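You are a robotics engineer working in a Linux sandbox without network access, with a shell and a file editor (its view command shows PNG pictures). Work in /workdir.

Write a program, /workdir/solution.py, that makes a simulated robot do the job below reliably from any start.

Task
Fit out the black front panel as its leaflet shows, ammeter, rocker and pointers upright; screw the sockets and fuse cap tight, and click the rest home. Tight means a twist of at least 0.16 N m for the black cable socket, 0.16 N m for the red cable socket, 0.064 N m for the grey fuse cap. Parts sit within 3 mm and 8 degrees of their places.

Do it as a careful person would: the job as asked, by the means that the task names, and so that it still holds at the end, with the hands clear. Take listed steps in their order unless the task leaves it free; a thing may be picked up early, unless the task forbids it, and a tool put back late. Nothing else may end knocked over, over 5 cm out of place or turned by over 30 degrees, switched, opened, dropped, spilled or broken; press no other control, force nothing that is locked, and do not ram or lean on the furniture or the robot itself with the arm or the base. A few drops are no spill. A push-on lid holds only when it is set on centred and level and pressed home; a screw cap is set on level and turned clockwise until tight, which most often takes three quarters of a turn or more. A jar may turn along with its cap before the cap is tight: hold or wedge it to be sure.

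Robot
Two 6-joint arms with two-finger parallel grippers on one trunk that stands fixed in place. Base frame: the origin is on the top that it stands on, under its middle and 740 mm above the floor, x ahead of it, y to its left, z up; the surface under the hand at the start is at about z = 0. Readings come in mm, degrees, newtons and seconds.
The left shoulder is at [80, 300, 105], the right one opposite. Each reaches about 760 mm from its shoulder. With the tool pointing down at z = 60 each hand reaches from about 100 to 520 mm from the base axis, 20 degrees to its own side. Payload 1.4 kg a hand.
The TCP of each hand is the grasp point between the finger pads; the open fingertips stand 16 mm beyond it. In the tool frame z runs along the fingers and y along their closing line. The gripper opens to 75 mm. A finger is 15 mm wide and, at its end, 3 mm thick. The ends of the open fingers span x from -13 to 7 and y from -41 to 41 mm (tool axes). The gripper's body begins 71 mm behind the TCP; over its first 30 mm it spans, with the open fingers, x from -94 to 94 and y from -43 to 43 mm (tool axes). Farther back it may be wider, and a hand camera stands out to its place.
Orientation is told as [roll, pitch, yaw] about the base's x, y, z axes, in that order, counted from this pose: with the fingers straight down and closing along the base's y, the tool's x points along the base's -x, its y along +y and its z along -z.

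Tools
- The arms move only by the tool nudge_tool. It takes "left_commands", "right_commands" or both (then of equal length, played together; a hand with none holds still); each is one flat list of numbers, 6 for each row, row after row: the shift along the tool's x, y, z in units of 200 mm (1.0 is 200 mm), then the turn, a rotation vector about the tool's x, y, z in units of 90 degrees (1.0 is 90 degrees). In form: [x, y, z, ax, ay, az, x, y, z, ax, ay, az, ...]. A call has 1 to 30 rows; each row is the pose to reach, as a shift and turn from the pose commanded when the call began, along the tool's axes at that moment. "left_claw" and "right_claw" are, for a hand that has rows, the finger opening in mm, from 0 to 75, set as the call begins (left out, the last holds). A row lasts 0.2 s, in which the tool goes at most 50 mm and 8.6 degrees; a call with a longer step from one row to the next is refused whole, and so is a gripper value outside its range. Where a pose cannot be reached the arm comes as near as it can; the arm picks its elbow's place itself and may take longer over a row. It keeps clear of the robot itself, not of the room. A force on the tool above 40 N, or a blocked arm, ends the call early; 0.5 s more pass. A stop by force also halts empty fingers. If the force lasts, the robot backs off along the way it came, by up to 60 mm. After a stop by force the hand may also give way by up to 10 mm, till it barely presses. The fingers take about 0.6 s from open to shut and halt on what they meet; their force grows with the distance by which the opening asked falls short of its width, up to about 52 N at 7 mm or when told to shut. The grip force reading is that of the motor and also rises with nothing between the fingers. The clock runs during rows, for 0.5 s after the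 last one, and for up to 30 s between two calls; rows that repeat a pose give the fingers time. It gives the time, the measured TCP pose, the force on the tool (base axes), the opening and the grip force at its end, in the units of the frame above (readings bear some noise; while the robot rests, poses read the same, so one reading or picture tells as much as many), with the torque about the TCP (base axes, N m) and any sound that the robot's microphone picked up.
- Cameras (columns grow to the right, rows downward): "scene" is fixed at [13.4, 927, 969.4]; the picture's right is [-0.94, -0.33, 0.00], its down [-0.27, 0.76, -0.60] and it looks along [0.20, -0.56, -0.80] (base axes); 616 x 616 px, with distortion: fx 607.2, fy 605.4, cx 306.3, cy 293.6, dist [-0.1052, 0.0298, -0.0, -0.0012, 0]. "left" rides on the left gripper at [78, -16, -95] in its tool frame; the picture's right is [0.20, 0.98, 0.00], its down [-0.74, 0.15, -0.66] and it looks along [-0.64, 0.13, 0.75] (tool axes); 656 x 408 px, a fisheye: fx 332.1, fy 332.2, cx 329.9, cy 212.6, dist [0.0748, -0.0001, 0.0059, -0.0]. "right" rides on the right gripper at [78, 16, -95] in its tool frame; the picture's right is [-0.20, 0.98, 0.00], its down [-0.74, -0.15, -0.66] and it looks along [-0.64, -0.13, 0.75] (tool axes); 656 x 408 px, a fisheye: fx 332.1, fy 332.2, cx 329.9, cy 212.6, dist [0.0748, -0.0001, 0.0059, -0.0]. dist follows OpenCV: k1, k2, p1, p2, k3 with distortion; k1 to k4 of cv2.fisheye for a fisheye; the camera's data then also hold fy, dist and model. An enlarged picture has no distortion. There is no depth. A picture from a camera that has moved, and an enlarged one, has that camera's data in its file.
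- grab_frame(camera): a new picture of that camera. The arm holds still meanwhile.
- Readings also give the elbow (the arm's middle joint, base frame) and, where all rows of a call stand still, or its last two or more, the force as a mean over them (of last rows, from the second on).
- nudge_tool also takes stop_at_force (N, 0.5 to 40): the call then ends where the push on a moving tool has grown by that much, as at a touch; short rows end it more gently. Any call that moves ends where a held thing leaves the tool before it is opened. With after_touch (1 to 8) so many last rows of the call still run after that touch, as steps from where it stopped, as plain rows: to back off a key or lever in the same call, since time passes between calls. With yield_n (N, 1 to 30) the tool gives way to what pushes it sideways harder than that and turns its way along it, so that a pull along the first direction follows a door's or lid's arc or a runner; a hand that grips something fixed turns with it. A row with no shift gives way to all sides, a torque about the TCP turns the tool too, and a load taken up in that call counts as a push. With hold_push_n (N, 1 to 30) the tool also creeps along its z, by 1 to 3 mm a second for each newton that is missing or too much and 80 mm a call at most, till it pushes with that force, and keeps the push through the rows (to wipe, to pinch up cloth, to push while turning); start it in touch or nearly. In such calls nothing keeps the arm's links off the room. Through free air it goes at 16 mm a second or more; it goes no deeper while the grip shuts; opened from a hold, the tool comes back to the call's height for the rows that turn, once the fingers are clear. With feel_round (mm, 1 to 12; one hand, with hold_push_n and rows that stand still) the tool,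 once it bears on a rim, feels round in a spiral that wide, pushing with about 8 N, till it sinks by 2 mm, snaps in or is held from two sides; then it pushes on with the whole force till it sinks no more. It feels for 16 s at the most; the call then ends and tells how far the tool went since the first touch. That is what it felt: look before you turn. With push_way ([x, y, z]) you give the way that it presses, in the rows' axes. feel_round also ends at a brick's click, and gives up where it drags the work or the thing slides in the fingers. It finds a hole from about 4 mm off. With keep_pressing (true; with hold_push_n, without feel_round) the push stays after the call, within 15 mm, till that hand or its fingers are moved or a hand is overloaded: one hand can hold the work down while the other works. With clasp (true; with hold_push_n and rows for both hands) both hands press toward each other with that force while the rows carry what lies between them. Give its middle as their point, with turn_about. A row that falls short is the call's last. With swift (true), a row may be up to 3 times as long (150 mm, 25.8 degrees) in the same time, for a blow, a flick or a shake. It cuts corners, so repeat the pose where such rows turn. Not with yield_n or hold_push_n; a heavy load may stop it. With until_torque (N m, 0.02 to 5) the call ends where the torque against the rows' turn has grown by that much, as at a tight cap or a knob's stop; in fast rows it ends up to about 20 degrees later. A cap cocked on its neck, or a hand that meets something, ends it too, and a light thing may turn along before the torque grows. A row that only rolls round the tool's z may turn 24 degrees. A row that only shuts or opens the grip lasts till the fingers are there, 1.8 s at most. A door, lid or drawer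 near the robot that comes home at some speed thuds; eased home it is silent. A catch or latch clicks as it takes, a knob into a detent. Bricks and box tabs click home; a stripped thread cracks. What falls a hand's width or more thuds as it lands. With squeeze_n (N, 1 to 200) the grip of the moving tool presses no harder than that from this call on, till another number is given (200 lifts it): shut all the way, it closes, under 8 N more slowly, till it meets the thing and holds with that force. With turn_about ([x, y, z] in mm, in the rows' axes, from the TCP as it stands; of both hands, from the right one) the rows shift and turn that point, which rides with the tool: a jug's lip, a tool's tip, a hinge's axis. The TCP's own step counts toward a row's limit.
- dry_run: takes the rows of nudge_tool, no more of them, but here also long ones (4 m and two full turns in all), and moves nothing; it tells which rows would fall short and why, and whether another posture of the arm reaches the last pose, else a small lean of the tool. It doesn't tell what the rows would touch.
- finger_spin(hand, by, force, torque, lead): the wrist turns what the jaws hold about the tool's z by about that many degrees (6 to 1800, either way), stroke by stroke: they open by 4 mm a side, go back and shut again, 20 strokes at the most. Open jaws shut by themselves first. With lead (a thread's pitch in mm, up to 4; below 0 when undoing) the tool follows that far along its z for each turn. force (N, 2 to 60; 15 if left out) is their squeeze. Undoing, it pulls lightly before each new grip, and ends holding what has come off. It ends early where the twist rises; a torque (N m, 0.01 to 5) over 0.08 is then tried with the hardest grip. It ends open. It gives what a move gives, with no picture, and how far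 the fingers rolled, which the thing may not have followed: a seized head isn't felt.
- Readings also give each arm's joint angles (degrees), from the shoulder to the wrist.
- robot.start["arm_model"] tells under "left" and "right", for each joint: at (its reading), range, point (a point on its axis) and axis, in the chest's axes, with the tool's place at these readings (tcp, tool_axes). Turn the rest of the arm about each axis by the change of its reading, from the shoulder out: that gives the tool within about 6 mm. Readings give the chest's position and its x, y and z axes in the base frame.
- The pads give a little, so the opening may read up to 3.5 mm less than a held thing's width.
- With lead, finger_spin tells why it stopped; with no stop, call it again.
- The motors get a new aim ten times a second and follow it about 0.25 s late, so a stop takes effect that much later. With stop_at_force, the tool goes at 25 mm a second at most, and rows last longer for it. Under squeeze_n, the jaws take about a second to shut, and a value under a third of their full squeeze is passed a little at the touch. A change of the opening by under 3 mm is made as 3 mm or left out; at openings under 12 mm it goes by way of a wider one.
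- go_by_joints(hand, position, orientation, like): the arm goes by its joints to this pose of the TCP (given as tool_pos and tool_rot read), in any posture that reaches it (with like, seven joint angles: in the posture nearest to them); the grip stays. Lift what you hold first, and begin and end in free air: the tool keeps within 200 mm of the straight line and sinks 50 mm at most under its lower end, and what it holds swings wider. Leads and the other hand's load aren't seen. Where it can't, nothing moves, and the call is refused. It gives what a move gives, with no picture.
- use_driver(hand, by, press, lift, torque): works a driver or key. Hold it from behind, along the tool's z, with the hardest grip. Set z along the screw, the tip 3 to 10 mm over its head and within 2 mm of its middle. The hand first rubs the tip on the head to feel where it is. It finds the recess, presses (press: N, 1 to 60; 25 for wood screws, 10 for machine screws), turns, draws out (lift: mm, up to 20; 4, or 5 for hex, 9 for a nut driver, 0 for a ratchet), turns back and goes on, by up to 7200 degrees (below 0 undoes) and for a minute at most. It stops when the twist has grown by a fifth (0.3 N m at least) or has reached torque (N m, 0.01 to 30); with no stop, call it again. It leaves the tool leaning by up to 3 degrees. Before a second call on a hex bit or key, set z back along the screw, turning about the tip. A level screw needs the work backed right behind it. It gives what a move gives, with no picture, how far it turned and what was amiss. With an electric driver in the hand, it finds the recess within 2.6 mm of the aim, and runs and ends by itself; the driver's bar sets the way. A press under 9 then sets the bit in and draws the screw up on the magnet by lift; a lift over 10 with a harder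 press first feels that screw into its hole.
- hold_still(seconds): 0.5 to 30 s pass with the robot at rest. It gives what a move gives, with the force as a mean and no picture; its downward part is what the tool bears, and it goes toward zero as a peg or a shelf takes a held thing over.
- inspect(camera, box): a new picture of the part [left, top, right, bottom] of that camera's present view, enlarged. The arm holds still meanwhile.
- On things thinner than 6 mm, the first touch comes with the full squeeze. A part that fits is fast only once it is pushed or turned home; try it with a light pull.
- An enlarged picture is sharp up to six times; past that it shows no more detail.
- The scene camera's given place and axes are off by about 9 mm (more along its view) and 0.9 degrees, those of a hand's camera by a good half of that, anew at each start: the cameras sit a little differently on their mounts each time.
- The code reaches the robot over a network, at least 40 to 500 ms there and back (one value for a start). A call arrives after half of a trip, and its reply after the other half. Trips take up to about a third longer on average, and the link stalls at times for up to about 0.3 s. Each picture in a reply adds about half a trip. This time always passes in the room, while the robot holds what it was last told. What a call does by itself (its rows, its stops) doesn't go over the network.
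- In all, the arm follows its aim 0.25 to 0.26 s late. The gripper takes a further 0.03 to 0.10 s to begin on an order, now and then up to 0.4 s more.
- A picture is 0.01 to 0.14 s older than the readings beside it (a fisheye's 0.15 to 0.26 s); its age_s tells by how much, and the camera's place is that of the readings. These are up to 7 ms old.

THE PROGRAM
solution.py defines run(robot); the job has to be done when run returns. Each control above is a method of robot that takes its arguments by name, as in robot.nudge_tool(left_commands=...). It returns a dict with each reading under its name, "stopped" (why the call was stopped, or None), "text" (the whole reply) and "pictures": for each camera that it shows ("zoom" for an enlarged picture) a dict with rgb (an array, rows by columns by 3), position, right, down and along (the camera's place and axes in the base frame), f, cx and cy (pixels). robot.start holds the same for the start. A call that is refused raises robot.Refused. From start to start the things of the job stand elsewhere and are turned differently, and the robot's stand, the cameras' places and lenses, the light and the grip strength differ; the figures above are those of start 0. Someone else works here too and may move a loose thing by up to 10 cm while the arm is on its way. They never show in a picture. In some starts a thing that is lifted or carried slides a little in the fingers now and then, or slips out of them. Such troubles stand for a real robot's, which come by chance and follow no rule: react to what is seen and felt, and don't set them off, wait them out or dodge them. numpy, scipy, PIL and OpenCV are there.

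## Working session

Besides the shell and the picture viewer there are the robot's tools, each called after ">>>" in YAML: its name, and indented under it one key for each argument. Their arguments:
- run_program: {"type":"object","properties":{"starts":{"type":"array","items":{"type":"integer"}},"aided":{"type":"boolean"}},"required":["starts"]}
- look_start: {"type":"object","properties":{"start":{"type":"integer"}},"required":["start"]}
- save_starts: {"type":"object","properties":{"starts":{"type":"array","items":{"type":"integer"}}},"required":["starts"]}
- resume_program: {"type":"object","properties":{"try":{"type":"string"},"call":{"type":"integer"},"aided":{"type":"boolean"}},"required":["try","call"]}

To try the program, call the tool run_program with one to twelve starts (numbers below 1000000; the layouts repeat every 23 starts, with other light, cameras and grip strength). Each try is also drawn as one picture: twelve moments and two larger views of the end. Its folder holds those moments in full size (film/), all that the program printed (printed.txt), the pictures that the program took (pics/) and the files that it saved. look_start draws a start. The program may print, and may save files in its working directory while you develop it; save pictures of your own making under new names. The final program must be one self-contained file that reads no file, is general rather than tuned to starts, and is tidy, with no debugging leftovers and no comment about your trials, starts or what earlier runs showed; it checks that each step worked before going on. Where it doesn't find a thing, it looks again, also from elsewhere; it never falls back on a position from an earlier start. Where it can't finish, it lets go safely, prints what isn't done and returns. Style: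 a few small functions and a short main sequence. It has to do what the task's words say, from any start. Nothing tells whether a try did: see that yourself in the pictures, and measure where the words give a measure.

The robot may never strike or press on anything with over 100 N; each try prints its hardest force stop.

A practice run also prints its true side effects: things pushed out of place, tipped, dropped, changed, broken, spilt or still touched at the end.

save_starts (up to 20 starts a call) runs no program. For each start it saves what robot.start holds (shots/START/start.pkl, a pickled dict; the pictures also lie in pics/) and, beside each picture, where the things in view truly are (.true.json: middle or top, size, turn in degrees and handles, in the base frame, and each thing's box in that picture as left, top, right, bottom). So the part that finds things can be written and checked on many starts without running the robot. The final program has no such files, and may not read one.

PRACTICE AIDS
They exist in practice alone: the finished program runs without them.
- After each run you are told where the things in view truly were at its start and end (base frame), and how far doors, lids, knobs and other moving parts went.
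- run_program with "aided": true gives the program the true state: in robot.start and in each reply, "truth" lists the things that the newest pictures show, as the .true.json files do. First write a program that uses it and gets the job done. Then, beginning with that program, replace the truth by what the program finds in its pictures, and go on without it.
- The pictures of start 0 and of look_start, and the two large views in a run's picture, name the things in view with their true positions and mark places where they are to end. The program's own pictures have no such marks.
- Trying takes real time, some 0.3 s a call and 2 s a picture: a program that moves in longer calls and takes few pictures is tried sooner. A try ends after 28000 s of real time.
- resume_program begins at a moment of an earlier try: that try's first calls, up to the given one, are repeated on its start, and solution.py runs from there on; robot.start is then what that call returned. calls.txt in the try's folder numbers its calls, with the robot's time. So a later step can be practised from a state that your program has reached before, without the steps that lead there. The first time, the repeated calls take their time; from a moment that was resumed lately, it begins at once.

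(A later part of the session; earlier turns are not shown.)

```bash
cd /workdir; cat dev/parts.py dev/models.py dev/panel.py dev/match.py dev/tail.py dev/e12.py dev/e13.py
```

```text
# ---------------------------------------------------------------- the parts


@dataclass(eq=False)
class Part:
    """A part's own frame has its origin under its middle, z up and x to the panel's top."""

    name: str
    shape: Shape
    seat: tuple          # its origin in the panel's frame when it is home
    travel: float        # how far it goes in from the first touch
    grip: float          # the height at which the pads take it
    widths: tuple        # across its y and x there; one width if it is round
    rests: tuple         # the tilts in which it lies still, the usual ones first
    usual: int = 1       # how many of those are usual
    mark: tuple = ()     # points that are light and points that are darker when it is upright
    lean: int = 15       # the most that the tool may lean from its axis to fit it
    slim: bool = False   # it can be swung round between the pads
    dip: float = 9.0     # how far it is tilted to find its hole
    cup: bool = False    # it goes over its seat, not into it
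    twist: float = 0.0   # N m, if it is screwed in
    catch: bool = True   # it clicks when it is pressed home

    @property
    def square(self):
        return len(self.widths) > 1

    @property
    def height(self):
        return self.shape.corners[:, 2].max()

    def middle(self, pose):
        return apply(pose, self.shape.middle)

    def resting(self, x, y, yaw, tilt):
        T = upright(0, 0, yaw) @ turn(*tilt) @ shift(*-self.shape.middle)
        return shift(x, y, -apply(T, self.shape.corners)[:, 2].min()) @ T

    def lies(self, x, y, tilt):
        """The poses in which it may lie at a place with a tilt, as far as they look different."""
        symmetry = 360 if 0 < max(tilt) < 180 else 90 * len(set(self.widths)) * self.square
        return [self.resting(x, y, yaw, tilt) for yaw in range(0, symmetry or 1, 15)]


def stroke(x0, x1, ys, z):
    return [(x, y, z) for x in np.linspace(x0, x1, 6) for y in ys]


def lens(colour, y):
    shape = Shape([("dark", lathe((7.9, 0), (9.8, 1), (9.8, 13.1))), (None, lathe((15.7, 13.1), (15.7, 15.2))),
                   (colour, lathe((13.8, 15.2), (13.8, 25.5), (11.3, 28.2), (3, 29.9)))], step=0.8)
    return Part(f"{colour} lens", shape, (72, y, -12.5), 12.5, 23.5, (14,), ((0, 95), (0, 0)), slim=True, dip=12)


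def knob(colour, size, top, y):
    body = 0.85 * size
    shape = Shape([("dark", lathe((size, 0), (size, 3.2))),
                   ("dark", lathe((body, 3.2), (body, 18), (0.77 * size, 20.4))),
                   (colour, lathe((top, 20.4), (top, 21.2)))],
                  [oblong(top / 2, 2.6, 21.6, top / 4 + 1)], step=0.8)
    mark = stroke(3, top / 2 - 1.5, [0], 21.6), stroke(3, top / 2 - 1.5, (-2.6, 2.6), 21.2)
    return Part(f"{colour} knob", shape, (-2, y, 3), 12, 11, (body,), ((0, 0), (0, 99), (0, 180)), mark=mark, cup=True)


def socket(name, colour, y):
    shape = Shape([("yellow", lathe((22, 0), (22, 15))), (colour, lathe((36.3, 15), (36.3, 17.1))),
                   (colour, lathe((33.4, 17.1), (33.4, 30.9))), ("yellow", lathe((16.7, 30.9), (16.7, 32.6)))],
                  [circle(11, 33.3, n=24)], step=1)
    return Part(name, shape, (-75, y, -15), 15, 24, (33.4,), ((0, 0), (0, 65), (0, 95), (0, 180)), lean=0, twist=0.16)


METER = Shape([("dark", block(44, 44, 0, 22)),
               ("pale", np.vstack([block(49, 49, 22, 34.6), block(52, 49, 23, 33.1), block(49, 52, 23, 33.1)]))],
              [oblong(45.5, 46, 34.8, -0.3), oblong(10, 46, 34.8, -18)])
KEY = shift(z=31.8) @ turn(y=5.7)
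ROCKER = Shape([("dark", block(27, 19, 0, 18)), ("dark", block(32, 24, 18, 28)),
                ("red", np.vstack([oblong(25, 17, 28), apply(KEY, oblong(25, 17, 0))]))], step=1)
FUSE = Shape([("metal", lathe((8, 0), (10, 1), (10, 9))), ("pale", lathe((9.5, 9), (9.5, 29.5))),
              ("metal", lathe((10, 29.5), (10, 37))), (None, lathe((10, 37), (8, 38)))], step=0.8)
CAP = Shape([("dark", lathe((21.6, 0), (21.6, 19.4)))], step=0.8)

PARTS = [  # in the leaflet's order
    Part("ammeter", METER, (68, 45, -22), 22, 28, (52, 52), ((0, 0), (0, 81), (0, 180)),
         mark=(stroke(15, 21, (-18, 0, 18), 35), stroke(-21, -15, (-18, 0, 18), 35)), dip=7),
    Part("rocker", ROCKER, (2, -62, -18), 18, 23.5, (24, 32), ((0, 0), (82, 0), (90, 0), (0, 82), (0, 90), (0, 180)), 2,
         mark=(stroke(-7.5, -4.5, (-2.8, 2.8), 32.5), stroke(4.5, 7.5, (-2.8, 2.8), 31.3)), dip=11),
    lens("green", -22), lens("yellow", -64),
    socket("black socket", "dark", 60), socket("red socket", "red", -60),
    Part("fuse", FUSE, (-75, 0, -16.5), 24.5, 31, (10,), ((0, 0), (0, 90)), slim=True, dip=12, catch=False),
    Part("fuse cap", CAP, (-75, 0, 8), 14, 12, (21.6,), ((0, 0), (0, 90)), lean=0, dip=6, cup=True, twist=0.064),
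    knob("red", 36, 25.4, 54), knob("blue", 28, 19.4, -4)]
PANEL_TOP = 50.0


def panel_shape():
    dots = [(-2 + r * np.cos(a), y + r * np.sin(a)) for y, r in ((54, 22), (-4, 18))
            for a in np.radians(np.arange(-120, 121, 24))] + [(-103, 60), (-103, -60)]
    strokes = [((x - i, y - j, 0), (x + i, y + j, 0)) for x, y in dots
               for i, j in ((0.1, 0), (0, 0.1))]
    strokes += [((x, -82, 0), (x, 82, 0)) for x in (108.7, -34.8)]
    strokes += [((-28, y, 0), (102, y, 0)) for y in (88.8, -88.8)]
    outlines = [circle(20.3, 0, 72, y, 16) for y in (-22, -64)]
    return Shape([("dark", block(230, 190, -20, 0))], outlines, strokes, step=4)


def finger_shape(side):
    sections = [(16, -4.5, 7, 0, 3), (-10, -27.5, 7.3, 0.5, 7), (-33, -45, 9, 1, 11),
                (-56, -94, 11, 0, 25), (-80, -94, 11, 0, 27)]
    rings = [[(x, side * y, z) for x in s[:2] for y in s[2:]] for z, *s in sections]
    return Shape([("dark", np.array(a + b, float)) for a, b in zip(rings, rings[1:])])


PANEL = panel_shape()
# The panel's base, its clamps and the rack beside it, in the panel's frame.
FIXTURE = Shape([(None, points) for points in (
    block(230, 190, -20, 0), block(262, 231, -50, -40), block(141, 37, -50, -36, y=-170),
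    *(block(21, 22, -40, 5, x, y) for x in (-95, 95) for y in (-101, 101)))], step=50)
# The left arm's foot and the trunk, in the base frame.
STAND = Shape([(None, block(74, 204, 0, 20, 60, 300)), (None, lathe((70, 0), (70, 130)) + FOOT * (1, 1, 0)),
               (None, lathe((120, 0), (120, 400)))], step=50)
SHOULDER = Shape([(None, lathe((120, 60), (120, 170)) + FOOT * (1, 1, 0))], step=50)
FINGERS = {side: finger_shape(side) for side in (1, -1)}
# ---------------------------------------------------------------- the panel

PANEL_VIEWS = [(290, 10, 0, 0), (200, 0, 0, 0), (210, 0, -20, 75), (210, 25, 5, 90),
               (250, 10, 20, 30), (200, 0, 15, -70), (220, 25, -10, -80), (240, 25, -15, 0)]


def darkest_patch(view):
    """Where a dark slab of the panel's size lies on the lighter table."""
    xs, ys = np.arange(0, 700, 4.0), np.arange(0, 800, 4.0)
    cells = np.stack(np.meshgrid(xs, ys, [PANEL_TOP], indexing="ij"), -1).reshape(-1, 3)
    seen = view.shows(cells).reshape(len(xs), -1)
    grey = view.sample(view.pixels(cells).reshape(len(xs), -1, 2)).max(2)
    dark = np.where(grey < 0.62 * np.percentile(grey[seen], 75), 1.0, -1.0) * seen
    inner, outer = (cv2.boxFilter(dark, -1, size, normalize=False) for size in ((47, 57), (67, 77)))
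    score = (2 * inner - outer) * np.outer(abs(xs - 330) < 130, abs(ys - 400) < 200)
    i, j = np.unravel_index(score.argmax(), dark.shape)
    return shift(xs[i], ys[j], PANEL_TOP)


def sight_panel(arm, view, guess, doubt):
    """Fits the panel near a guess that may be off by doubt mm; a good fit counts as a sighting."""
    rng, best = np.random.default_rng(0), (guess, 0.0)
    for k in range(1 + int(doubt / 2)):
        start = guess @ shift(*rng.normal(size=2) * doubt * min(k, 1))
        start = align(view, PANEL, start, doubt * np.array([1, 1, 0.4, 0.17, 0.17, 0.17]))
        found = fit(view, PANEL, start, (30, 30, 20, 6, 6, 6), reaches=(3, 2, 1.5, 1, 0.5, 0.5))
        best = max(best, found, key=lambda pair: pair[1])
        if best[1] > 0.72:
            break
    note("panel", six(best[0]), best[1], k)
    if best[1] < 0.6:
        return None
    arm.sightings.append((arm.read, inv(best[0]) @ view.camera))
    return best[0]


def find_panel(arm):
    """Finds the panel, and calibrates the arm by looking at it from several sides."""
    panel, middle = None, np.array([330, 400, PANEL_TOP])
    for stance in PANEL_VIEWS * 2:
        arm.travel(gaze(middle, *stance), left_claw=75)
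        view = arm.look()
        guess = darkest_patch(view) if panel is None else panel
        seen = sight_panel(arm, view, guess, 16 / (1 + len(arm.sightings)))
        if seen is not None:
            panel = arm.calibrate(seen)
            middle = panel[:3, 3]
        if len(arm.sightings) == len(PANEL_VIEWS):
            break
    if len(arm.sightings) < 4:
        raise Lost("the panel is not to be found")
    return panel
# ---------------------------------------------------------------- recognising parts

HUES = {"red": 2, "yellow": 46, "green": 138, "blue": 224}


def ramp(value, zero, one):
    return np.clip((value - zero) / (one - zero), 0, 1)


def colour_maps(rgb):
    """How well each pixel, given relative to the table's colour, suits each colour's name."""
    red, green, blue = np.moveaxis(rgb, -1, 0)
    hue, top = heading((2 * red - green - blue, 1.732 * (green - blue))), rgb.max(-1)
    vivid = ramp((top - rgb.min(-1)) / (top + 0.15), 0.14, 0.3)
    maps = {name: vivid * ramp(abs(wrap(hue - own)), 32, 16) for name, own in HUES.items()}
    maps["dark"] = (1 - vivid) * ramp(top, 0.72, 0.5)
    maps["pale"] = 1 - vivid - maps["dark"]
    maps["metal"] = (1 - vivid) * ramp(top, 0.95, 0.82) * ramp(top, 0.2, 0.35)
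    maps["round"] = maps["pale"] * ramp(top, 1.3, 1.15)
    return maps


def edge_maps(image, faint):
    """Two maps that hold each edge's direction, and its strength up to one."""
    dx, dy = (cv2.Sobel(image, -1, *order, scale=1 / 8) for order in ((1, 0), (0, 1)))
    power = (dx * dx + dy * dy).sum(2) + faint ** 2
    return (dx * dx - dy * dy).sum(2) / power, (2 * dx * dy).sum(2) / power


class Patch:
    """The piece of a view round a point, set square to the line of sight."""

    def __init__(self, view, point, radius):
        self.view, self.eye, sight = view, view.camera[:3, 3], point - view.camera[:3, 3]
        side = np.cross(view.camera[:3, 1], sight)
        self.axes = np.array([a / norm(a) for a in (side, np.cross(sight, side), sight)])
        self.fine = np.clip(0.8 * view.scale(shift(*point)), 0.8, 1.6)
        self.focal, self.half = self.fine * norm(sight), int(radius * self.fine)
        steps = np.arange(-2 * self.half, 2 * self.half + 1) / (2 * self.fine)
        pixels = view.pixels(point + np.dstack(np.meshgrid(steps, steps)) @ self.axes[:2])
        self.rgb = cv2.pyrDown(view.sample(pixels))
        self.clear = view.sample(pixels[::2, ::2], view.clear)
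        lit = self.rgb[self.clear > 0.5] / view.table
        lit = np.clip(np.percentile(lit.min(1), 65), 0.6, 1.5) if len(lit) else 1
        self.rgb /= np.float32(view.table * lit)
        self.colours = colour_maps(self.rgb)
        self.edges = edge_maps(np.sqrt(self.rgb + 0.05), 0.022)

    def pixels(self, points):
        local = (points - self.eye) @ self.axes.T
        return local[..., :2] / local[..., 2:] * self.focal + self.half

    def paint(self, shape, pose):
        """A small picture of a shape, as one mask for each colour, and that picture's corner."""
        u, level = self.pixels(apply(pose, shape.corners)), apply(inv(pose), self.eye)[2]
        corner = np.floor(u.min(0) - 4 * self.fine)
        size = np.ceil(u.max(0) + 4 * self.fine - corner).astype(int)
        names = list(dict.fromkeys(colour for colour, _ in shape.solids))
        label = np.zeros(size[::-1] * 3, np.uint8)
        for colour, points in sorted(shape.solids, key=lambda s: -abs(s[1][:, 2].mean() - level)):
            hull = np.int32(16 * (3 * (self.pixels(apply(pose, points)) - corner) + 1))
            cv2.fillConvexPoly(label, cv2.convexHull(hull), 1 + names.index(colour), shift=4)
        return {name: cv2.resize(np.float32(label == k), size, interpolation=cv2.INTER_AREA)
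                for k, name in enumerate(["round", *names])}, corner

    def match(self, shape, pose, axes, reach=25):
        """How well a shape suits the patch, and its best pose, slid along two given axes."""
        masks, corner = self.paint(shape, pose)
        if max(masks["round"].shape) > len(self.rgb):
            return 0.0, pose

        def total(image, mask):
            return cv2.matchTemplate(np.float32(image * self.clear), mask, cv2.TM_CCORR)

        def mean(found, mask, unseen):
            spare = 0.1 * mask.sum() + 12 * self.fine
            return (found + unseen * spare) / (total(1, mask) + spare)

        drawn = edge_maps(cv2.GaussianBlur(np.dstack(list(masks.values())), (0, 0), 0.6), 0.25)
        outline = mean(sum(map(total, self.edges, drawn)), np.hypot(*drawn), 0)
        rim = cv2.dilate(1 - masks["round"], np.ones((int(7 * self.fine) | 1,) * 2))
        masks["round"] *= rim
        colours = [mean(total(self.colours[name], mask), mask, 0.6)
                   for name, mask in masks.items() if name]
        score = outline * (np.mean(colours, 0) + np.min(colours, 0)) / 2
        rows, columns = np.indices(score.shape)
        near = np.hypot(columns - corner[0], rows - corner[1]) < reach * self.fine
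        _, best, _, place = cv2.minMaxLoc(score * near)
        middle = apply(pose, shape.middle)
        slope = self.pixels(middle + axes) - self.pixels(middle)
        return best, shift(*np.linalg.solve(slope.T, place - corner) @ axes) @ pose
import pickle, time
np.set_printoptions(precision=2, suppress=True, linewidth=200)
LOG = open('log.txt', 'w'); RECS = []; CALLS = []; T0 = time.time()
def note(*a):
    print(f'[{time.time()-T0:5.0f}]', *[round(float(x), 2) if isinstance(x, (float, np.floating)) else x for x in a], file=LOG, flush=True)
def extra(r): return ' / '.join(l for l in r['text'].split('\n') if l and not l.startswith(('left_', 'right_', 'chest', 'clock', 'left joints allow', 'right joints allow')))
class Spy:
    def __init__(s, robot): s.robot = robot; s.start = robot.start; s.Refused = robot.Refused; s.n = 0
    def __getattr__(s, name):
        def f(**k):
            r = getattr(s.robot, name)(**k); s.n += 1
            CALLS.append((s.n, name, k, {a: b for a, b in r.items() if a != 'pictures'})); pickle.dump(CALLS, open('calls.pkl', 'wb'))
            o = {a: b for a, b in k.items() if a not in ('left_commands', 'camera', 'hand')}
            if name in ('inspect', 'grab_frame'): note(f'#{s.n}', name)
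            elif name == 'dry_run': note(f'#{s.n}', name, r['text'][:150])
            else: note(f'#{s.n}', name[:6], len(k.get('left_commands', [])) // 6, o or '', 't', r['clock'], r['left_tool_pos'], 'F', r['left_ft_force'], 'Tz', r['left_torque'][2], 'w', r['left_width'], r['left_grip_force'], extra(r))
            return r
        return f
_look = Arm.look
def look(self, *a, **k):
    v = _look(self, *a, **k)
    RECS.append(dict(n=self.robot.n, lens={k: x for k, x in v.lens.items() if k != 'rgb'}, camera=v.camera, pose=self.pose, read=self.read, width=self.width, errors=self.errors, tag=getattr(self, 'tag', '')))
    pickle.dump(RECS, open('recs.pkl', 'wb'))
    return v
Arm.look = look
def truths(robot):
    t = robot.start['truth']
    if isinstance(t, dict): t = [x for v in t.values() for x in (v['things'] if isinstance(v, dict) else v)]
    return {x['name']: x for x in t}
SHOWN = [0]
def show(view, shape, pose, part, more=()):
    im = view.lens['rgb']; u = view.pixels(apply(pose, shape.corners)); c = (u.min(0) + u.max(0)) / 2
    h = max(np.ptp(u, axis=0).max() * 0.85, 30); s = 150 / h
    M = np.array([[s, 0, 150 - s * c[0]], [0, s, 150 - s * c[1]]])
    im = cv2.warpAffine(im, M, (300, 300), flags=cv2.INTER_CUBIC)
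    for sh, T in [(shape, pose), *more]:
        for p in view.edges(sh, T)[1]: cv2.circle(im, tuple(np.round((M[:, :2] @ p + M[:, 2]) * 16).astype(int)), 10, (255, 0, 255), -1, cv2.LINE_AA, 4)
    SHOWN[0] += 1
    cv2.imwrite(f"s{RECS[-1]['n']:03d}_{part.name.replace(' ', '')}.png", np.ascontiguousarray(im[..., ::-1]))
def keep(bench, **more):
    ix = PARTS.index
    pickle.dump(dict(panel=bench.panel, errors=bench.arm.errors, sightings=bench.arm.sightings, loose=[ix(p) for p in bench.loose],
                     places={ix(p): T for p, T in bench.places.items()}, clutter=bench.things, leaflet=bench.leaflet, guesses=[(a, ix(p), T) for a, p, T in bench.guesses], **more), open(f'state{bench.arm.robot.n:03d}.pkl', 'wb'))
def restore(robot, blob):
    import base64
    d = pickle.loads(base64.b64decode(blob)); arm = Arm.__new__(Arm)
    arm.snaps = 0; arm.robot, arm.errors, arm.sightings = robot, d['errors'], d['sightings']; arm.heed(robot.start)
    arm.lens = robot.grab_frame(camera='left')['pictures']['left']; arm.mount = inv(arm.read) @ read_camera(arm.lens)
    bench = Bench(arm, d['panel']); bench.loose = [PARTS[i] for i in d['loose']]
    bench.places = {PARTS[i]: T for i, T in d['places'].items()}; bench.things = d['clutter']; bench.more = d; bench.leaflet = d['leaflet']; arm.snaps = 0
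    bench.guesses = [(a, PARTS[i], T) for a, i, T in d.get('guesses', [])]
    return bench
import traceback
def job(bench, parts):
    for part in parts:
        note('=====', part.name); keep(bench); w = Fitting(bench, part)
        try:
            ok = w.complete()
            note('DONE' if ok else 'FAILED', part.name, w.misses)
            if ok and part.mark: w.sits()
        except Exception: note('CRASH', traceback.format_exc()[-700:].replace('\n', ' ')); ok = False; bench.arm.grip(60)
        if not ok: bench.loose.remove(part)
def run(robot):
    robot = Spy(robot); arm = Arm(robot)
    panel = find_panel(arm); note('PANEL', six(panel), arm.errors)
    bench = Bench(arm, panel); bench.survey(); keep(bench)
    job(bench, list(PARTS))
    arm.travel(downward(FOOT + (240, 0, 70), 0), left_claw=75)
import traceback
def topple(w):
    arm, part = w.arm, w.part
    plan = Plan(w.bench, part); spot = plan.spots[0]
    if abs(lean_of(w.held)) > 40: return w.put_down()
    tool = downward(spot + (0, 0, 0), heading(spot - FOOT), lean_of(w.held) - 35); T = tool @ w.held
    tool = shift(*spot[:2] - part.middle(T)[:2], 2 - apply(T, part.shape.corners)[:, 2].min()) @ tool
    arm.travel(shift(z=20) @ tool); arm.move(tool); w.let_go()
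    w.bench.places[part] = part.resting(*spot[:2], 0, (0, 90))
def run(robot):
    global LOOSE, PUSH
    robot = Spy(robot); arm = Arm(robot)
    panel = find_panel(arm); bench = Bench(arm, panel); bench.survey()
    for part in (PARTS[6], PARTS[2]):
        for LOOSE, PUSH in [(12, 10), (8, 8), (20, 14), (12, 7), (12, 13)]:
            w = Fitting(bench, part); note('=====', part.name, LOOSE, PUSH)
            try:
                for _ in range(4):
                    w.take(); plan = Plan(bench, part)
                    if not plan.askew(w.held): topple(w)
                    elif plan.onward(w.held) == np.inf: w.put_down()
                    else:
                        l0 = lean_of(w.held); w.fold(plan.wall(w.held)[1])
                        note('RESULT', part.name, LOOSE, PUSH, l0, lean_of(w.held), apply(inv(w.held), (0, 0, PAD)), arm.reply['left_grip_force'], arm.width)
                        topple(w); break
            except Lost: break
            except Mishap as m: note('MISHAP', m); w.recover(); arm.grip(60)
            except Exception: note('CRASH', traceback.format_exc()[-700:].replace('\n', ' ')); return
```

```bash
cd /workdir; cat dev/vis.py; cat dev/ls.sh dev/lg.sh tmp/ed.py tmp/pic.py tmp/tr.py; ls runs | tail -5; df -h /workdir | tail -1
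```

```text
# ---------------------------------------------------------------- shapes


def circle(diameter, z, x=0.0, y=0.0, n=32):
    a = np.linspace(0, 2 * np.pi, n, endpoint=False)
    return np.c_[x + diameter / 2 * np.cos(a), y + diameter / 2 * np.sin(a), np.full(n, z)]


def oblong(length, width, z, x=0.0, y=0.0):
    return np.array([[x + i * length / 2, y + j * width / 2, z]
                     for i, j in ((1, 1), (-1, 1), (-1, -1), (1, -1))])


def lathe(*rings):
    return np.vstack([circle(*ring) for ring in rings])


def block(length, width, low, high, x=0.0, y=0.0):
    return np.vstack([oblong(length, width, z, x, y) for z in (low, high)])


def trace(a, b, step):
    """Points along the line from a to b, each with the line's direction."""
    n = max(1, round(norm(b - a) / step))
    points = a + np.outer((np.arange(n) + 0.5) / n, b - a)
    return np.c_[points, np.tile((b - a) / norm(b - a), (n, 1))]


class Shape:
    """Coloured convex solids, with outlines and white strokes drawn on faces that look up."""

    def __init__(self, solids, outlines=(), strokes=(), step=1.5):
        self.solids, self.corners = solids, np.vstack([points for _, points in solids])
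        self.middle = (self.corners.min(0) + self.corners.max(0)) / 2
        self.radius = norm(self.corners - self.middle, axis=1).max()
        self.planes, edges = [], []
        for _, points in solids:
            hull = ConvexHull(points)
            self.planes.append(np.unique(hull.equations.round(4), axis=0))
            normal = hull.equations[:, :3]
            for face, k in np.ndindex(*hull.neighbors.shape):
                other = hull.neighbors[face, k]
                bend = normal[face] @ normal[other]
                if other > face and bend < 0.9999:
                    ends = points[np.delete(hull.simplices[face], k)]
                    edges += [[*s, *normal[face], *normal[other], bend < 0.85, 0]
                              for s in trace(*ends, step)]
        sides = [(a, b, 0) for loop in outlines for a, b in zip(loop, np.roll(loop, 1, 0))]
        for a, b, white in sides + [(a, b, 1) for a, b in np.array(strokes, float)]:
            edges += [[*s, 0, 0, 1, 0, 0, 1, 1, white] for s in trace(a, b, step)]
        self.edges = np.array(edges)

    def hits(self, eye, points, margin=0.0):
        """For each solid, the share of the way from eye to each point at which it is met."""
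        found = []
        for planes in self.planes:
            rate = (points - eye) @ planes[:, :3].T + 1e-12
            share = -(planes[:, :3] @ eye + planes[:, 3] - margin) / rate
            enter = np.where(rate < 0, share, 0).max(1)
            found.append(np.where(enter < np.where(rate > 0, share, 9).min(1), enter, np.inf))
        return np.array(found)

    def seen_edges(self, eye):
        e = self.edges
        one, other = (((eye - e[:, :3]) * e[:, k:k + 3]).sum(1) > 0 for k in (6, 9))
        e = e[(one != other) | (one & (e[:, 12] > 0))]
        return e[self.hits(eye, e[:, :3], -0.05).min(0) > 1]


# ---------------------------------------------------------------- pictures


def to_pixels(lens, points):
    """Where points, given in the camera's own axes, appear in its picture."""
    side = norm(points[..., :2], axis=-1, keepdims=True) + 1e-9
    if "dist" in lens:
        angle = np.arctan2(side, points[..., 2:])
        radius = angle * np.polyval([*lens["dist"][3::-1], 1], angle ** 2)
    else:
        radius = side / np.maximum(points[..., 2:], 1e-3)
    focal = lens["f"], lens.get("fy", lens["f"])
    return points[..., :2] / side * radius * focal + (lens["cx"], lens["cy"])


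class View:
    """A picture, the pose of its camera and the (shape, pose) pairs that block its sight."""

    def __init__(self, picture, camera, screens=()):
        self.lens, self.camera, self.screens = picture, camera, []
        self.rgb = cv2.GaussianBlur(picture["rgb"].astype(np.float32), (0, 0), 0.7)
        self.clear = np.pad(np.ones(np.subtract(self.rgb.shape[:2], 2), np.float32), 1)
        for shape, pose in screens:
            self.screen(shape, pose)

    def screen(self, shape, pose):
        self.screens.append((shape, pose))
        self.cover(shape, pose)

    def cover(self, shape, pose):
        """Strikes what a shape hides out of the map of clear pixels."""
        for _, points in shape.solids:
            points = apply(inv(self.camera) @ pose, points)
            chords = np.linspace(points[:, None], points[None], 9).reshape(-1, 3)
            chords = chords[chords[:, 2] > 0.2 * norm(chords, axis=1)]
            if len(chords):
                hull = cv2.convexHull(np.int32(to_pixels(self.lens, chords)))
                cv2.fillConvexPoly(self.clear, hull, 0)
                cv2.polylines(self.clear, [hull], True, 0, int(self.lens["f"] / 60))

    @property
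    def table(self):
        """The colour of the table: that of most of the plain, lighter pixels."""
        rgb = self.rgb[::6, ::6][self.clear[::6, ::6] > 0]
        light = rgb.min(1)
        return np.median(rgb[light >= np.percentile(light, 40)], 0)

    def pixels(self, points):
        return to_pixels(self.lens, apply(inv(self.camera), points))

    def sample(self, pixels, image=None):
        maps = pixels.astype(np.float32)
        return cv2.remap(self.rgb if image is None else image, maps[..., 0], maps[..., 1],
                         cv2.INTER_LINEAR, borderMode=cv2.BORDER_REPLICATE)

    def shows(self, points):
        u = self.pixels(points)
        seen = ((u > 3) & (u < np.array(self.rgb.shape[1::-1]) - 4)).all(1)
        for shape, pose in self.screens:
            back = inv(pose)
            seen &= shape.hits(apply(back, self.camera[:3, 3]), apply(back, points), 1.5).min(0) > 1
        return seen

    def edges(self, shape, pose):
        """Visible edge points of a shape, their pixels, normals and which are white strokes."""
        e = shape.seen_edges((inv(pose) @ self.camera)[:3, 3])
        e = e[self.shows(apply(pose, e[:, :3]))]
        u = self.pixels(apply(pose, e[:, :3]))
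        along = self.pixels(apply(pose, e[:, :3] + 0.1 * e[:, 3:6])) - u
        across = along[:, ::-1] * (1, -1) / (norm(along, axis=1, keepdims=True) + 1e-9)
        return e[:, :3], u, across, e[:, 13] > 0

    def scale(self, pose):
        """Pixels to the millimetre at a pose."""
        return self.lens["f"] / norm(pose[:3, 3] - self.camera[:3, 3])


def match_edges(view, shape, pose, reach):
    """Looks across each visible edge, up to reach mm, for where the picture has it."""
    points, u, across, white = view.edges(shape, pose)
    if len(points) < 8:
        return None
    scale = view.scale(pose)
    span = max(reach * scale, 2.0)
    steps = np.arange(-int(2 * span + 3 * scale) - 8, int(2 * span + 3 * scale) + 9) / 2
    profile = np.sqrt(view.sample(u[:, None] + steps[:, None] * across[:, None]) + 10)
    blur = 2 * max(0.8, span / 10)
    strength = norm(gaussian_filter1d(profile, blur, 1, order=1), axis=2) * blur
    line = gaussian_filter1d(profile.min(2), 2 * max(0.6, 0.4 * scale), 1)
    line -= grey_opening(line, size=(1, int(2 * max(6, 3.5 * scale)) | 1))
    strength[white] = line[white] / 2
    left, peak, right = strength[:, :-2], strength[:, 1:-1], strength[:, 2:]
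    steps = steps[1:-1]
    peaks = peak * ((peak >= left) & (peak > right) & (abs(steps) <= span))
    best = np.arange(len(u)), (np.sqrt(peaks) * np.exp(-(steps / span) ** 2)).argmax(1)
    bulge = (right - left)[best] / np.maximum(2 * peak - left - right, 1e-6)[best]
    offset = steps[best[1]] + np.clip(bulge, -1, 1) / 4
    weight = peaks[best] ** 2 / (peaks[best] ** 2 + 0.25 ** 2)
    return points, across, (u * across).sum(1) + offset, weight, max(span / 4, 0.5)


def align(view, shape, start, slack, tries=1500):
    """The pose near start whose white strokes best cover the picture's, by a narrowing search."""
    rng, size = np.random.default_rng(0), view.scale(start)
    grey = np.sqrt(view.rgb.min(2) + 10)
    ground = cv2.morphologyEx(grey, cv2.MORPH_OPEN, np.ones((int(max(6, 4 * size)) | 1,) * 2))
    marks = (grey - ground > 1) & (ground < 0.85 * np.percentile(grey, 95))
    gap = cv2.distanceTransform((~marks).astype(np.uint8), cv2.DIST_L2, 3) / size
    eye = (inv(start) @ view.camera)[:3, 3]
    for width in (1, 0.5, 0.3, 0.2, 0.12, 0.07, 0.04):
        points, u, _, white = view.edges(shape, start)
        if white.sum() < 8:
            break
        slopes = np.array([view.pixels(apply(start @ motion(probe), points[white])) - u[white]
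                           for probe in np.eye(6) * 0.01]) / 0.01
        moves = rng.normal(size=(tries, 6)) * slack * width
        moves[0] = 0
        far = view.sample(u[white] + np.tensordot(moves, slopes, 1), gap)
        start = start @ motion(moves[np.minimum(far, 1 + 5 * width).mean(1).argmin()])
    return start


def fit(view, shape, start, slack, axes=np.eye(4), reaches=(2, 1.3, 0.8, 0.5, 0.4)):
    """Lays a shape onto a picture's edges, near start (slack: six spreads along and about axes).

    Returns its pose and the share of its visible edges that the picture bears out."""
    pivot = shift(*apply(start, shape.middle) - axes[:3, 3]) @ axes
    x, support, local = np.zeros(6), 0.0, inv(pivot) @ start
    for reach in reaches:
        matches = match_edges(view, shape, pivot @ motion(x) @ local, reach)
        if matches is None:
            return start, 0.0
        points, across, aim, weight, spread = matches
        errors = np.array([(view.pixels(apply(pivot @ motion(x + probe) @ local, points))
                            * across).sum(1) - aim for probe in np.eye(7, 6, -1) * 0.01]) / spread
        error, slope = errors[0], (errors[1:] - errors[0]).T / 0.01
        prior, change = np.diag(10 / np.square(slack)), np.zeros(6)
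        for _ in range(6):
            trust = weight / (1 + (error + slope @ change) ** 2)
            change = -np.linalg.solve((slope.T * trust) @ slope + prior,
                                      (slope.T * trust) @ error + prior @ x)
        x += change
        support = np.mean(weight * (abs(error + slope @ change) < 2))
    return pivot @ motion(x) @ local, support
#!/bin/bash
# condensed log: run from [to]
W=600 /workdir/dev/lg.sh "$@" | python3 -c "
import sys,re
n='';out=[]
for l in sys.stdin:
    l=l.strip()
    if l.startswith('#'):
        n=l.split()[0];m=re.search(r' w [\d.]+ [\d.]+ (.+)',l)
        if m: out.append(n+'!'+re.sub(r'; the commanded pose is now the measured one|\(left hand\)|stopped in ','',m.group(1))[:${X:-110}])
        elif 'dry_run' in l and 'every row' not in l: out.append('dry!')
        continue
    if l.startswith(('guess','plan direct','local','above','dipped','dragged','righted','grasp off')) and not ${A:-0}: continue
    l=re.sub(r'(\d\.\d)\d(?=[ \]])',r'\1',l) if '[' in l and not l.startswith(('measure','in hand','seen','at')) else l
    if l.startswith('measure'): l=re.sub(r'[()\[\]]','',l.split('[',1)[1])[:${M:-32}]
    if l.startswith('at '): l=re.sub(r'(\d+)\.\d+(?=[ \]].*low)',r'\1',l).replace('tilt','t').replace('yaw','y')
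    if l.startswith('====='): out.append('\n'+n+' '+l)
    else: out.append(l.replace('[ ','[').replace(' ]',']'))
print(' | '.join(out))"
#!/bin/bash
# lg.sh run from-pattern [to-pattern]
sed -n "/$2/,${3:-\$}p" /workdir/runs/$1/log.txt | grep -v "grab_frame\|inspect" | sed -E "s/np.float64//g; s/(\.[0-9])[0-9]{5,}/\1/g; s/nudge_ //; s/'//g; s/left_//g; s/stops so far: [0-9]+, the hardest at [0-9]+ N//; s/, push_way: \[[^]]*\]//; s/ +/ /g; s/, / /g; s/^\[ *[0-9]+\] //" | cut -c1-${W:-250}
def sub(f,a,b,n=1):
    s=open(f).read(); assert a in s,(f,a[:50]); open(f,'w').write(s.replace(a,b,n))
def between(f,a,b,new):
    s=open(f).read(); i=s.index(a); j=s.index(b,i) if b else len(s); open(f,'w').write(s[:i]+new+s[j:])
A,B,P,J,V='dev/arm.py dev/bench.py dev/plan.py dev/job.py dev/vis.py'.split()
import pickle,glob,sys
def pic(run,n):
    recs=pickle.load(open(f'/workdir/runs/{run}/recs.pkl','rb'))
    files=sorted([f for f in glob.glob(f'/workdir/runs/{run}/pics/*.png') if not f.split('/')[-1].startswith('000')],key=lambda f:int(f.split('/')[-1].split('_')[0]))
    if len(files)!=len(recs): print('mismatch',len(files),len(recs),file=sys.stderr)
    return files[[r['n'] for r in recs].index(n)]
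if __name__=='__main__':
    print(*[pic(sys.argv[1],int(n)) for n in sys.argv[2:]])
import pickle,sys,numpy as np
def series(run,name):
    for n,nm,k,r in pickle.load(open(f'/workdir/runs/{run}/calls.pkl','rb')):
        t=r.get('truth')
        if not t: continue
        if isinstance(t,dict): t=[x for v in t.values() for x in (v['things'] if isinstance(v,dict) else v)]
        for x in t:
            if x['name']==name: yield n,x;break
if __name__=='__main__':
    last=None;o=[]
    for n,x in series(sys.argv[1],sys.argv[2]):
        s=(*[int(c) for c in x['centre']],int(x['yaw']),x['tilt'])
        if s!=last and n>=int((sys.argv+[0])[3]): o.append(f'#{n}{s}'.replace(', ',' '))
        last=s
    print(' '.join(o[:int((sys.argv+[0,40])[4]) if len(sys.argv)>4 else 40]))
024_start13
024_start16
024_start30
024_start4
024_start9
/dev/vda        252G  3.7G   78G   5% /
```

```bash
cd /workdir; ls runs | grep 024; for s in 0 4; do echo "--- $s"; dev/ls.sh 024_start$s "=====" | cut -c1-900; done
```

```text
024_start0
024_start13
024_start16
024_start30
024_start4
024_start9
--- 0

 ===== fuse 12 10 | fuse 0.31 fuse 0.13 fuse cap 0.0 | at [-75 -291 -30] low 0.14 t 1.0 y -0.55 0.55 | plan 3.8 2.5 lean 0.0 tilt -0.8 pad [-0. -0. 31.] open 23.9 direct | shows 1.0 | confirm [0.5 0.4 0.0] [-0.0 0.1 -0.5] 0.3 0.54 | in hand [1.06 -0.11 0.9 0.44 0.37 0.] 0.62 lean 0.47 pad [-1.35 0.36 29.74] | fuse 0.38 fuse 0.16 fuse cap 0.0 | at [-109 -306 -45] low -0.16 t -0.01 y 131.98 0.48 | plan 9.8 6.6 lean 90.0 tilt -0.4 pad [-0. 0. 31.] open 24.0 direct | shows 1.0 | confirm [0.1 0.5 0.] [-0.1 0.2 -0.0] 0.3 0.47 | in hand [0.06 0.39 0.62 0.79 -1.21 -0.01] 0.74 lean 88.79 pad [0.76 0.02 29.69] | half [-1.9 2.7 58.2] 27.1 10.9 | folded [-2.4 2.1 65.2] -12.75 | in hand [2.24 0.01 2.54 0.27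 -2.89 0.03] 0.29 lean -2.89 pad [-0.1 0.14 27.19] | RESULT fuse 12 10 88.7 -2.8 [-0.1 0.1 27.1] 52.3 8.7 | #69!the left forearm leant on something up to 8 N | #70!the left forearm leant on somethi
#70 ===== fuse 8 8 | fuse 0.37 fuse 0.17 fuse cap 0.0 | at [-103 -312 -44] low 0.11 t 0.01 y -45.49 0.45 | plan 9.7 6.6 lean 90.0 tilt 0.6 pad [0. 0. 31.] open 24.0 direct | shows 1.0 | confirm [-0.6 1.3 0.0] [-0.2 0.1 -0.] 0.3 0.4 | in hand [-0.24 0.1 1.3 0.32 0.14 0.01] 0.74 lean 90.14 pad [1.28 0.07 30.59] | half [6.9 0.6 64.4] 29.9 19.5 | folded [-1.1 2.2 66.5] -12.06 | in hand [-24.43 -0.61 17.85 0.27 61.5 -0.49] 0.25 lean 61.5 pad [1.07 0.92 28.67] | RESULT fuse 8 8 90.1 0.0 [1.2 0.0 30.5] 36.6 8.7 | 
#92 ===== fuse 20 14 | fuse 0.37 fuse 0.14 fuse cap 0.0 | at [-102 -314 -44] low 0.07 t 0.01 y -46.51 0.52 | plan 9.7 6.5 lean 90.0 tilt 0.5 pad [-0. 0. 31.] open 24.0 direct | shows 1.0 | confirm [0.2 1.5 0.0] [-0.3 0.2 -0.] 0.3 0.41 | in hand [-0.66 -0.03 0.44 0.02 -0.81 0.01] 0.75 lean 89.19 pad [1.16 0.04 31.6] | half [12.1 -0.9 65.2] 30.9 35.2 | folded [0.3 -0.5 67.6] -11.45 | in hand [2.14 0.14 1.59 0.64 -2.42 0.01] 0.3 lean -2.42 pad [0.28 0.24 30.03] | RESULT fuse 20 14 89.1 -2.4 [0.2 0.2 30.0] 38.4 8.4 | #113!the left forearm leant on something up to 7 N | 
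#114 ===== fuse 12 7 | fuse 0.36 fuse 0.16 fuse cap 0.0 | at [-104 -310 -44] low -0.1 t -0.01 y 134.28 0.42 | plan 9.7 6.5 lean 90.0 tilt -0.3 pad [-0. 0. 31.] open 24.0 direct | shows 1.0 | confirm [-0.8 1.9 0.0] [-0.1 0.5 -0.0] 0.3 0.42 | in hand [0.05 0.17 2.37 0.42 -1.11 0.] 0.74 lean 88.89 pad [0.82 0.04 28.01] | half [0.5 1.7 61.7] 27.9 8.7 | folded [-1.5 2.4 66.0] -12.25 | in hand [-23.05 0. 10.78 0.01 61.67 -0.46] 0.2 lean 61.68 pad [-3.84 0.13 29.19] | RESULT fuse 12 7 88.8 -0.0 [0.8 0.0 28.0] 36.2 8.7 | 
#136 ===== fuse 12 13 | fuse 0.38 fuse 0.16 fuse cap 0.0 | at [-103 -313 -44] low 0.09 t 0.01 y -45.34 0.49 | plan 9.7 6.5 lean 90.0 tilt 0.5 pad [0. -0. 31.] open 24.0 direct | shows 1.0 | confirm [-0.1 1.5 0.1] [-0.3 -0.0 -0.0] 0.3 0.41 | in hand [-1.34 0.38 1.55 0.8 -0.23 0.03] 0.74 lean 89.77 pad [0.95 0.03 29.47] | half [-13.5 1.4 58.7] 25.2 17.9 | folded [-26.9 6.8 75.] -18.21 | in hand [-23.56 -0.33 15.08 -0.29 61.25 -0.65] 0.26 lean 61.25 pad [-0.83 0.38 28.41] | RESULT fuse 12 13 89.7 61.2 [-0.8 0.3 28.4] 36.4 8.7 | down off [-0.2 0.0 -0.1 -0.0 -0.1 -0.3] at [210.8 153.5 5.] 0.0 | 
#164 ===== green lens 12 10 | #166!left hand out of reach approached as far as the arm can: row 21 (row 21: the arm would meet the robots body; s | green lens 0.33 fuse cap 0.17 gr | at [-193 -110 -42] low -0.82 t -0.09 y -127.9 0.66 | dry! | dry! | dry! | dry! | dry! | dry! | dry! | dry! | dry! | dry! | dry! | dry! | dry! | dry! | dry! | dry! | dry! | dry! | dry! | dry! | dry! | dry! | dry! | dry! | dry! | dry! | dry! | dry! | dry! | dry! | dry! | dry! | dry! | dry! | MISHAP there is no room to take the green lens | #202!left hand out of reach approached as far as the arm can: row 1 (row 1: the arm would meet the robots body; sho | 
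#203 ===== green lens 8 8 | #204!left hand out of reach approached as far as the arm can: row 6 (row 6: the arm would meet the robots body; sho | green lens 0.34 fuse cap 0.18 ye | at [-193 -110 -43] low -0.93 t -0.1 y -127.65 0.68 | dry! | dry! | dry! | dry! | dry! | dry! | dry! | dry! | dry! | dry! | dry! | dry! | dry! | dry! | dry! | dry! | dry! | dry! | dry! | dry! | dry! | dry! | dry! | dry! | dry! | dry! | dry! | dry! | dry! | dry! | MISHAP there is no room to take the green lens | 
#237 ===== green lens 20 14 | #238!left hand out of reach approached as far as the arm can: row 6 (row 6: the arm would meet the robots body; sho | MISHAP stopped in row 7 (left hand): the arm was blocked (arm near the robots body); the commanded pose is now the measured one | #239!stops so far: 1 | #240!stops so far: 1 | 
#240 ===== green lens 12 7 | #241!left hand out of reach approached as far as the arm can: row 6 (row 6: the arm would meet the robots body; sho | MISHAP stopped in row 7 (left hand): the arm was blocked (arm near the robots body); the commanded pose is now the measured one | #242!stops so far: 2 | #243!stops so far: 2 | 
#243 ===== green lens 12 13 | #244!left hand out of reach approached as far as the arm can: row 7 (row 7: the arm would meet the robots body; sho | MISHAP stopped in row 8 (left hand): the arm was blocked (arm near the robots body); the commanded pose is now the measured one | #245!stops so far: 3 | #246!stops so far: 3
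--- 4

 ===== fuse 12 10 | fuse 0.43 fuse 0.25 ammeter 0.06 | at [133 -276 -30] low 0.52 t 1.0 y 5.17 0.53 | plan 5.8 5.1 lean 20.0 tilt 18.8 pad [-0. -0. 31.] open 24.0 direct | shows 1.0 | confirm [0.0 2.4 0.4] [-0.4 0.4 2.1] 0.4 0.58 | in hand [1.16 -1.07 1.62 -1.06 -1.05 -0.03] 0.58 lean 18.51 pad [-0.43 0.33 30.14] | fuse 0.3 fuse 0.21 fuse cap 0.07 | at [-278 191 -44] low 0.15 t 0.02 y 82.43 0.58 | plan 9.1 6.7 lean 90.0 tilt 1.3 pad [0. 0. 31.] open 24.0 direct | shows 1.0 | confirm [-0.5 -0.3 -0.0] [-0.2 0.3 0.0] 0.3 0.54 | in hand [-1.17 -0.29 -0.13 -0.31 -0.55 -0.05] 0.61 lean 89.45 pad [1.85 0.13 30.47] | half [13.7 -0.5 63.4] 31.6 27.4 | folded [-0.1 -2.3 64.2] -11.87 | in hand [-27.12 -0.33 13.47 0.53 63.41 -0.01] 0.26 lean 63.41 pad [-2.23 0.73 33.51] | RESULT fuse 12 10 89.4 63.4 [-2.2 0.7 33.5] 42.0 8.5 | MISHAP the hand is held up | 
#72 ===== fuse 8 8 | fuse 0.28 fuse 0.11 fuse cap 0.0 | at [-274 176 -44] low -0.01 t -0.01 y -10.76 0.49 | plan 8.9 6.5 lean 90.0 tilt -0.3 pad [-0. -0. 31.] open 24.0 direct | shows 1.0 | confirm [-1.3 -0.2 0.8] [-0.6 -1.1 0.0] 0.3 0.53 | in hand [-1.17 -0.59 -2.77 -0.59 -0.3 -0.14] 0.67 lean 89.7 pad [1.95 0.25 34.15] | half [12.6 -1.5 63.7] 31.2 26.5 | folded [8.9 -2.2 64.2] -9.87 | in hand [-1.38 -0.2 -1.04 0.5 2.36 -0.03] 0.52 lean 2.35 pad [1.88 0.76 35.29] | RESULT fuse 8 8 89.7 2.3 [1.8 0.7 35.2] 34.3 8.6 | 
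#99 ===== fuse 20 14 | fuse 0.29 fuse 0.19 fuse cap 0.0 | at [-276 208 -44] low -0.06 t -0.01 y -76.51 0.53 | plan 9.0 6.6 lean 90.0 tilt -0.3 pad [0. -0. 31.] open 24.0 direct | shows 1.0 | confirm [-0.0 0.6 0.9] [0.1 -1.2 0.0] 0.3 0.54 | in hand [-0.68 -0.42 -0.69 -0.84 -0.23 -0.07] 0.6 lean 89.77 pad [1.67 -0.05 31.88] | half [-1.9 0.0 58.5] 27.4 19.1 | folded [-7.4 -1.9 66.4] -13.5 | in hand [-30.08 0.35 17.84 0.53 68.47 0.59] 0.3 lean 68.47 pad [-1.41 -0.31 34.69] | RESULT fuse 20 14 89.7 68.4 [-1.4 -0.3 34.6] 34.4 8.6 | MISHAP the hand is held up | 
#119 ===== fuse 12 7 | fuse 0.01 ammeter 0.0 fuse cap 0 | fuse 0.18 ammeter 0.13 fuse 0.09 |  | leaflet [147. 24. -50. 0. 0. -3.] | fuse 0.39 fuse 0.16 fuse cap 0.0 | at [-202 -195 -44] low 0.31 t 0.0 y 52.07 0.51 | plan 8.9 6.5 lean 90.0 tilt 0.1 pad [0. -0. 31.] open 24.0 direct | shows 1.0 | confirm [0.3 0.5 0.1] [0.0 0.0 0.] 0.4 0.49 | in hand [-0.05 -0.44 -0.33 -0.52 -0.05 -0.02] 0.64 lean 89.95 pad [-0.1 0.14 32.64] | half [2.2 -0.2 60.7] 28.4 8.5 | folded [1.9 -1.3 64.4] -11.71 | in hand [3.12 0.11 1.97 0.57 -4.67 -0.01] 0.34 lean -4.67 pad [-0.71 0.34 30.82] | RESULT fuse 12 7 89.9 -4.6 [-0.7 0.3 30.8] 36.9 8.5 | 
#167 ===== fuse 12 13 | fuse 0.2 fuse 0.13 fuse cap 0.06 | fuse 0.18 ammeter 0.08 rocker 0. | fuse 0.24 ammeter 0.12 fuse 0.07 | leaflet [144. 24. -50. 0. 0. -3.] | fuse 0.35 fuse 0.14 ammeter 0.12 | at [-273 218 -44.] low 0.98 t -0.0 y 115.42 0.54 | plan 21.1 6.5 lean -90.0 tilt 0.0 pad [-0. 0. 31.] open 24.0 detour | shows 1.0 | confirm [1.7 1.0 0.3] [0.4 0.5 -0.0] 0.3 0.55 | in hand [-0.31 -0.28 -0.46 -0.58 -0.76 -0.] 0.82 lean -89.24 pad [2.04 -0.05 32.02] | down off [-0.1 -0.2 -1.0 0.0 0.1 -0.0] at [158.0 136.4 5.] -0.0 | fuse 0.38 fuse 0.18 ammeter 0.13 | at [-219 -209 -44] low 0.64 t 0.0 y -49.61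 0.52 | plan 8.9 6.5 lean 90.0 tilt 0.0 pad [0. 0. 31.] open 24.0 direct | shows 1.0 | confirm [-0.1 1.1 -0.0] [0.1 0.1 -0.] 0.4 0.49 | in hand [-0.35 -0.02 -1.18 0.02 -0.79 0.02] 0.62 lean 89.21 pad [1.55 0.04 32.39] | half [-12.5 2.3 61.9] 24.9 10.2 | folded [-8.4 -0.0 69.6] -13.95 | in 
#236 ===== green lens 12 10 | green lens 0.51 green lens 0.14  | at [195 -267 -42] low -0.57 t -0.07 y -47.64 0.53 | plan 32.4 13.4 lean -70.0 tilt 24.2 pad [0. 0. 14.9] open 32.7 detour | shows 1.0 | confirm [6.2 -3.4 0.3] [1.1 1.0 0.0] 0.5 0.6 | in hand [7.54 -1.67 -1.06 0.34 -11.89 0.05] 0.35 lean -58.11 pad [-3.17 1.78 17.88] | down off [-7.3 6.8 -0.8 -1.4 -1.8 0.8] at [100.4 526.7 7.8] -0.09 | fuse 0.15 ammeter 0.11 green len | leaflet [144. 24. -50. 0. 0. -3.] | green lens 0.48 fuse cap 0.11 gr | at [-309 238 -41] low 0.24 t -0.1 y 48.2 0.74 | plan 18.6 16.1 lean 60.0 tilt -35.5 pad [-0. 0. 23.5] open 23.7 direct | shows 1.0 | confirm [1.1 -0.1 -0.3] [0.1 0.0 0.0] 0.4 0.6 | in hand [0.35 -0. -2.26 -0.06 -2.74 0.11] 0.78 lean 57.26 pad [-0.88 -0.02 24.73] | half [-4.9 1.2 59.0] 13.8 12.3 | folded [0.2 0.8 59.5] -11.56 | in hand [-21.05 -0.41 14.32 0.41 61.82 -0.13] 0.25 lean 61.83 p
#301 ===== green lens 8 8 | green lens 0.46 fuse cap 0.22 ye | at [-27 -308 -42] low -0.15 t -0.09 y 137.83 0.71 | plan 9.7 7.1 lean 95.0 tilt -0.3 pad [0. -0. 23.5] open 29.7 direct | shows 1.0 | confirm [0.6 1.6 0.1] [-0.2 0.0 -0.0] 0.5 0.75 | in hand [-0.4 -0.63 -1.39 -1.28 -1.71 -0.18] 0.78 lean 93.3 pad [2.78 0.1 24.1] | half [12.7 -1.4 51.6] 31.9 9.2 | folded [12.4 -1.3 50.3] -7.92 | in hand [-3.41 0.4 2.97 0.7 5.99 0.12] 0.77 lean 5.99 pad [3.95 -0.05 21.66] | RESULT green lens 8 8 93.3 5.9 [3.9 -0.0 21.6] 37.0 12.4 | 
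#322 ===== green lens 20 14 | fuse 0.06 ammeter 0.02 fuse cap  | leaflet [147. 24. -50. 0. 0. -3.] | green lens 0.33 green lens 0.1 a | at [237 -346 -42] low -0.19 t -0.09 y 43.1 0.63 | MISHAP there is no room to take the green lens | 
#346 ===== green lens 12 7 | green lens 0.35 green lens 0.1 a | at [238 -346 -42] low -0.2 t -0.09 y 43.08 0.61 | MISHAP there is no room to take the green lens | 
#350 ===== green lens 12 13 | green lens 0.35 green lens 0.1 a | at [238 -344 -42] low -0.29 t -0.09 y 43.79 0.62 | MISHAP there is no room to take the green lens
```

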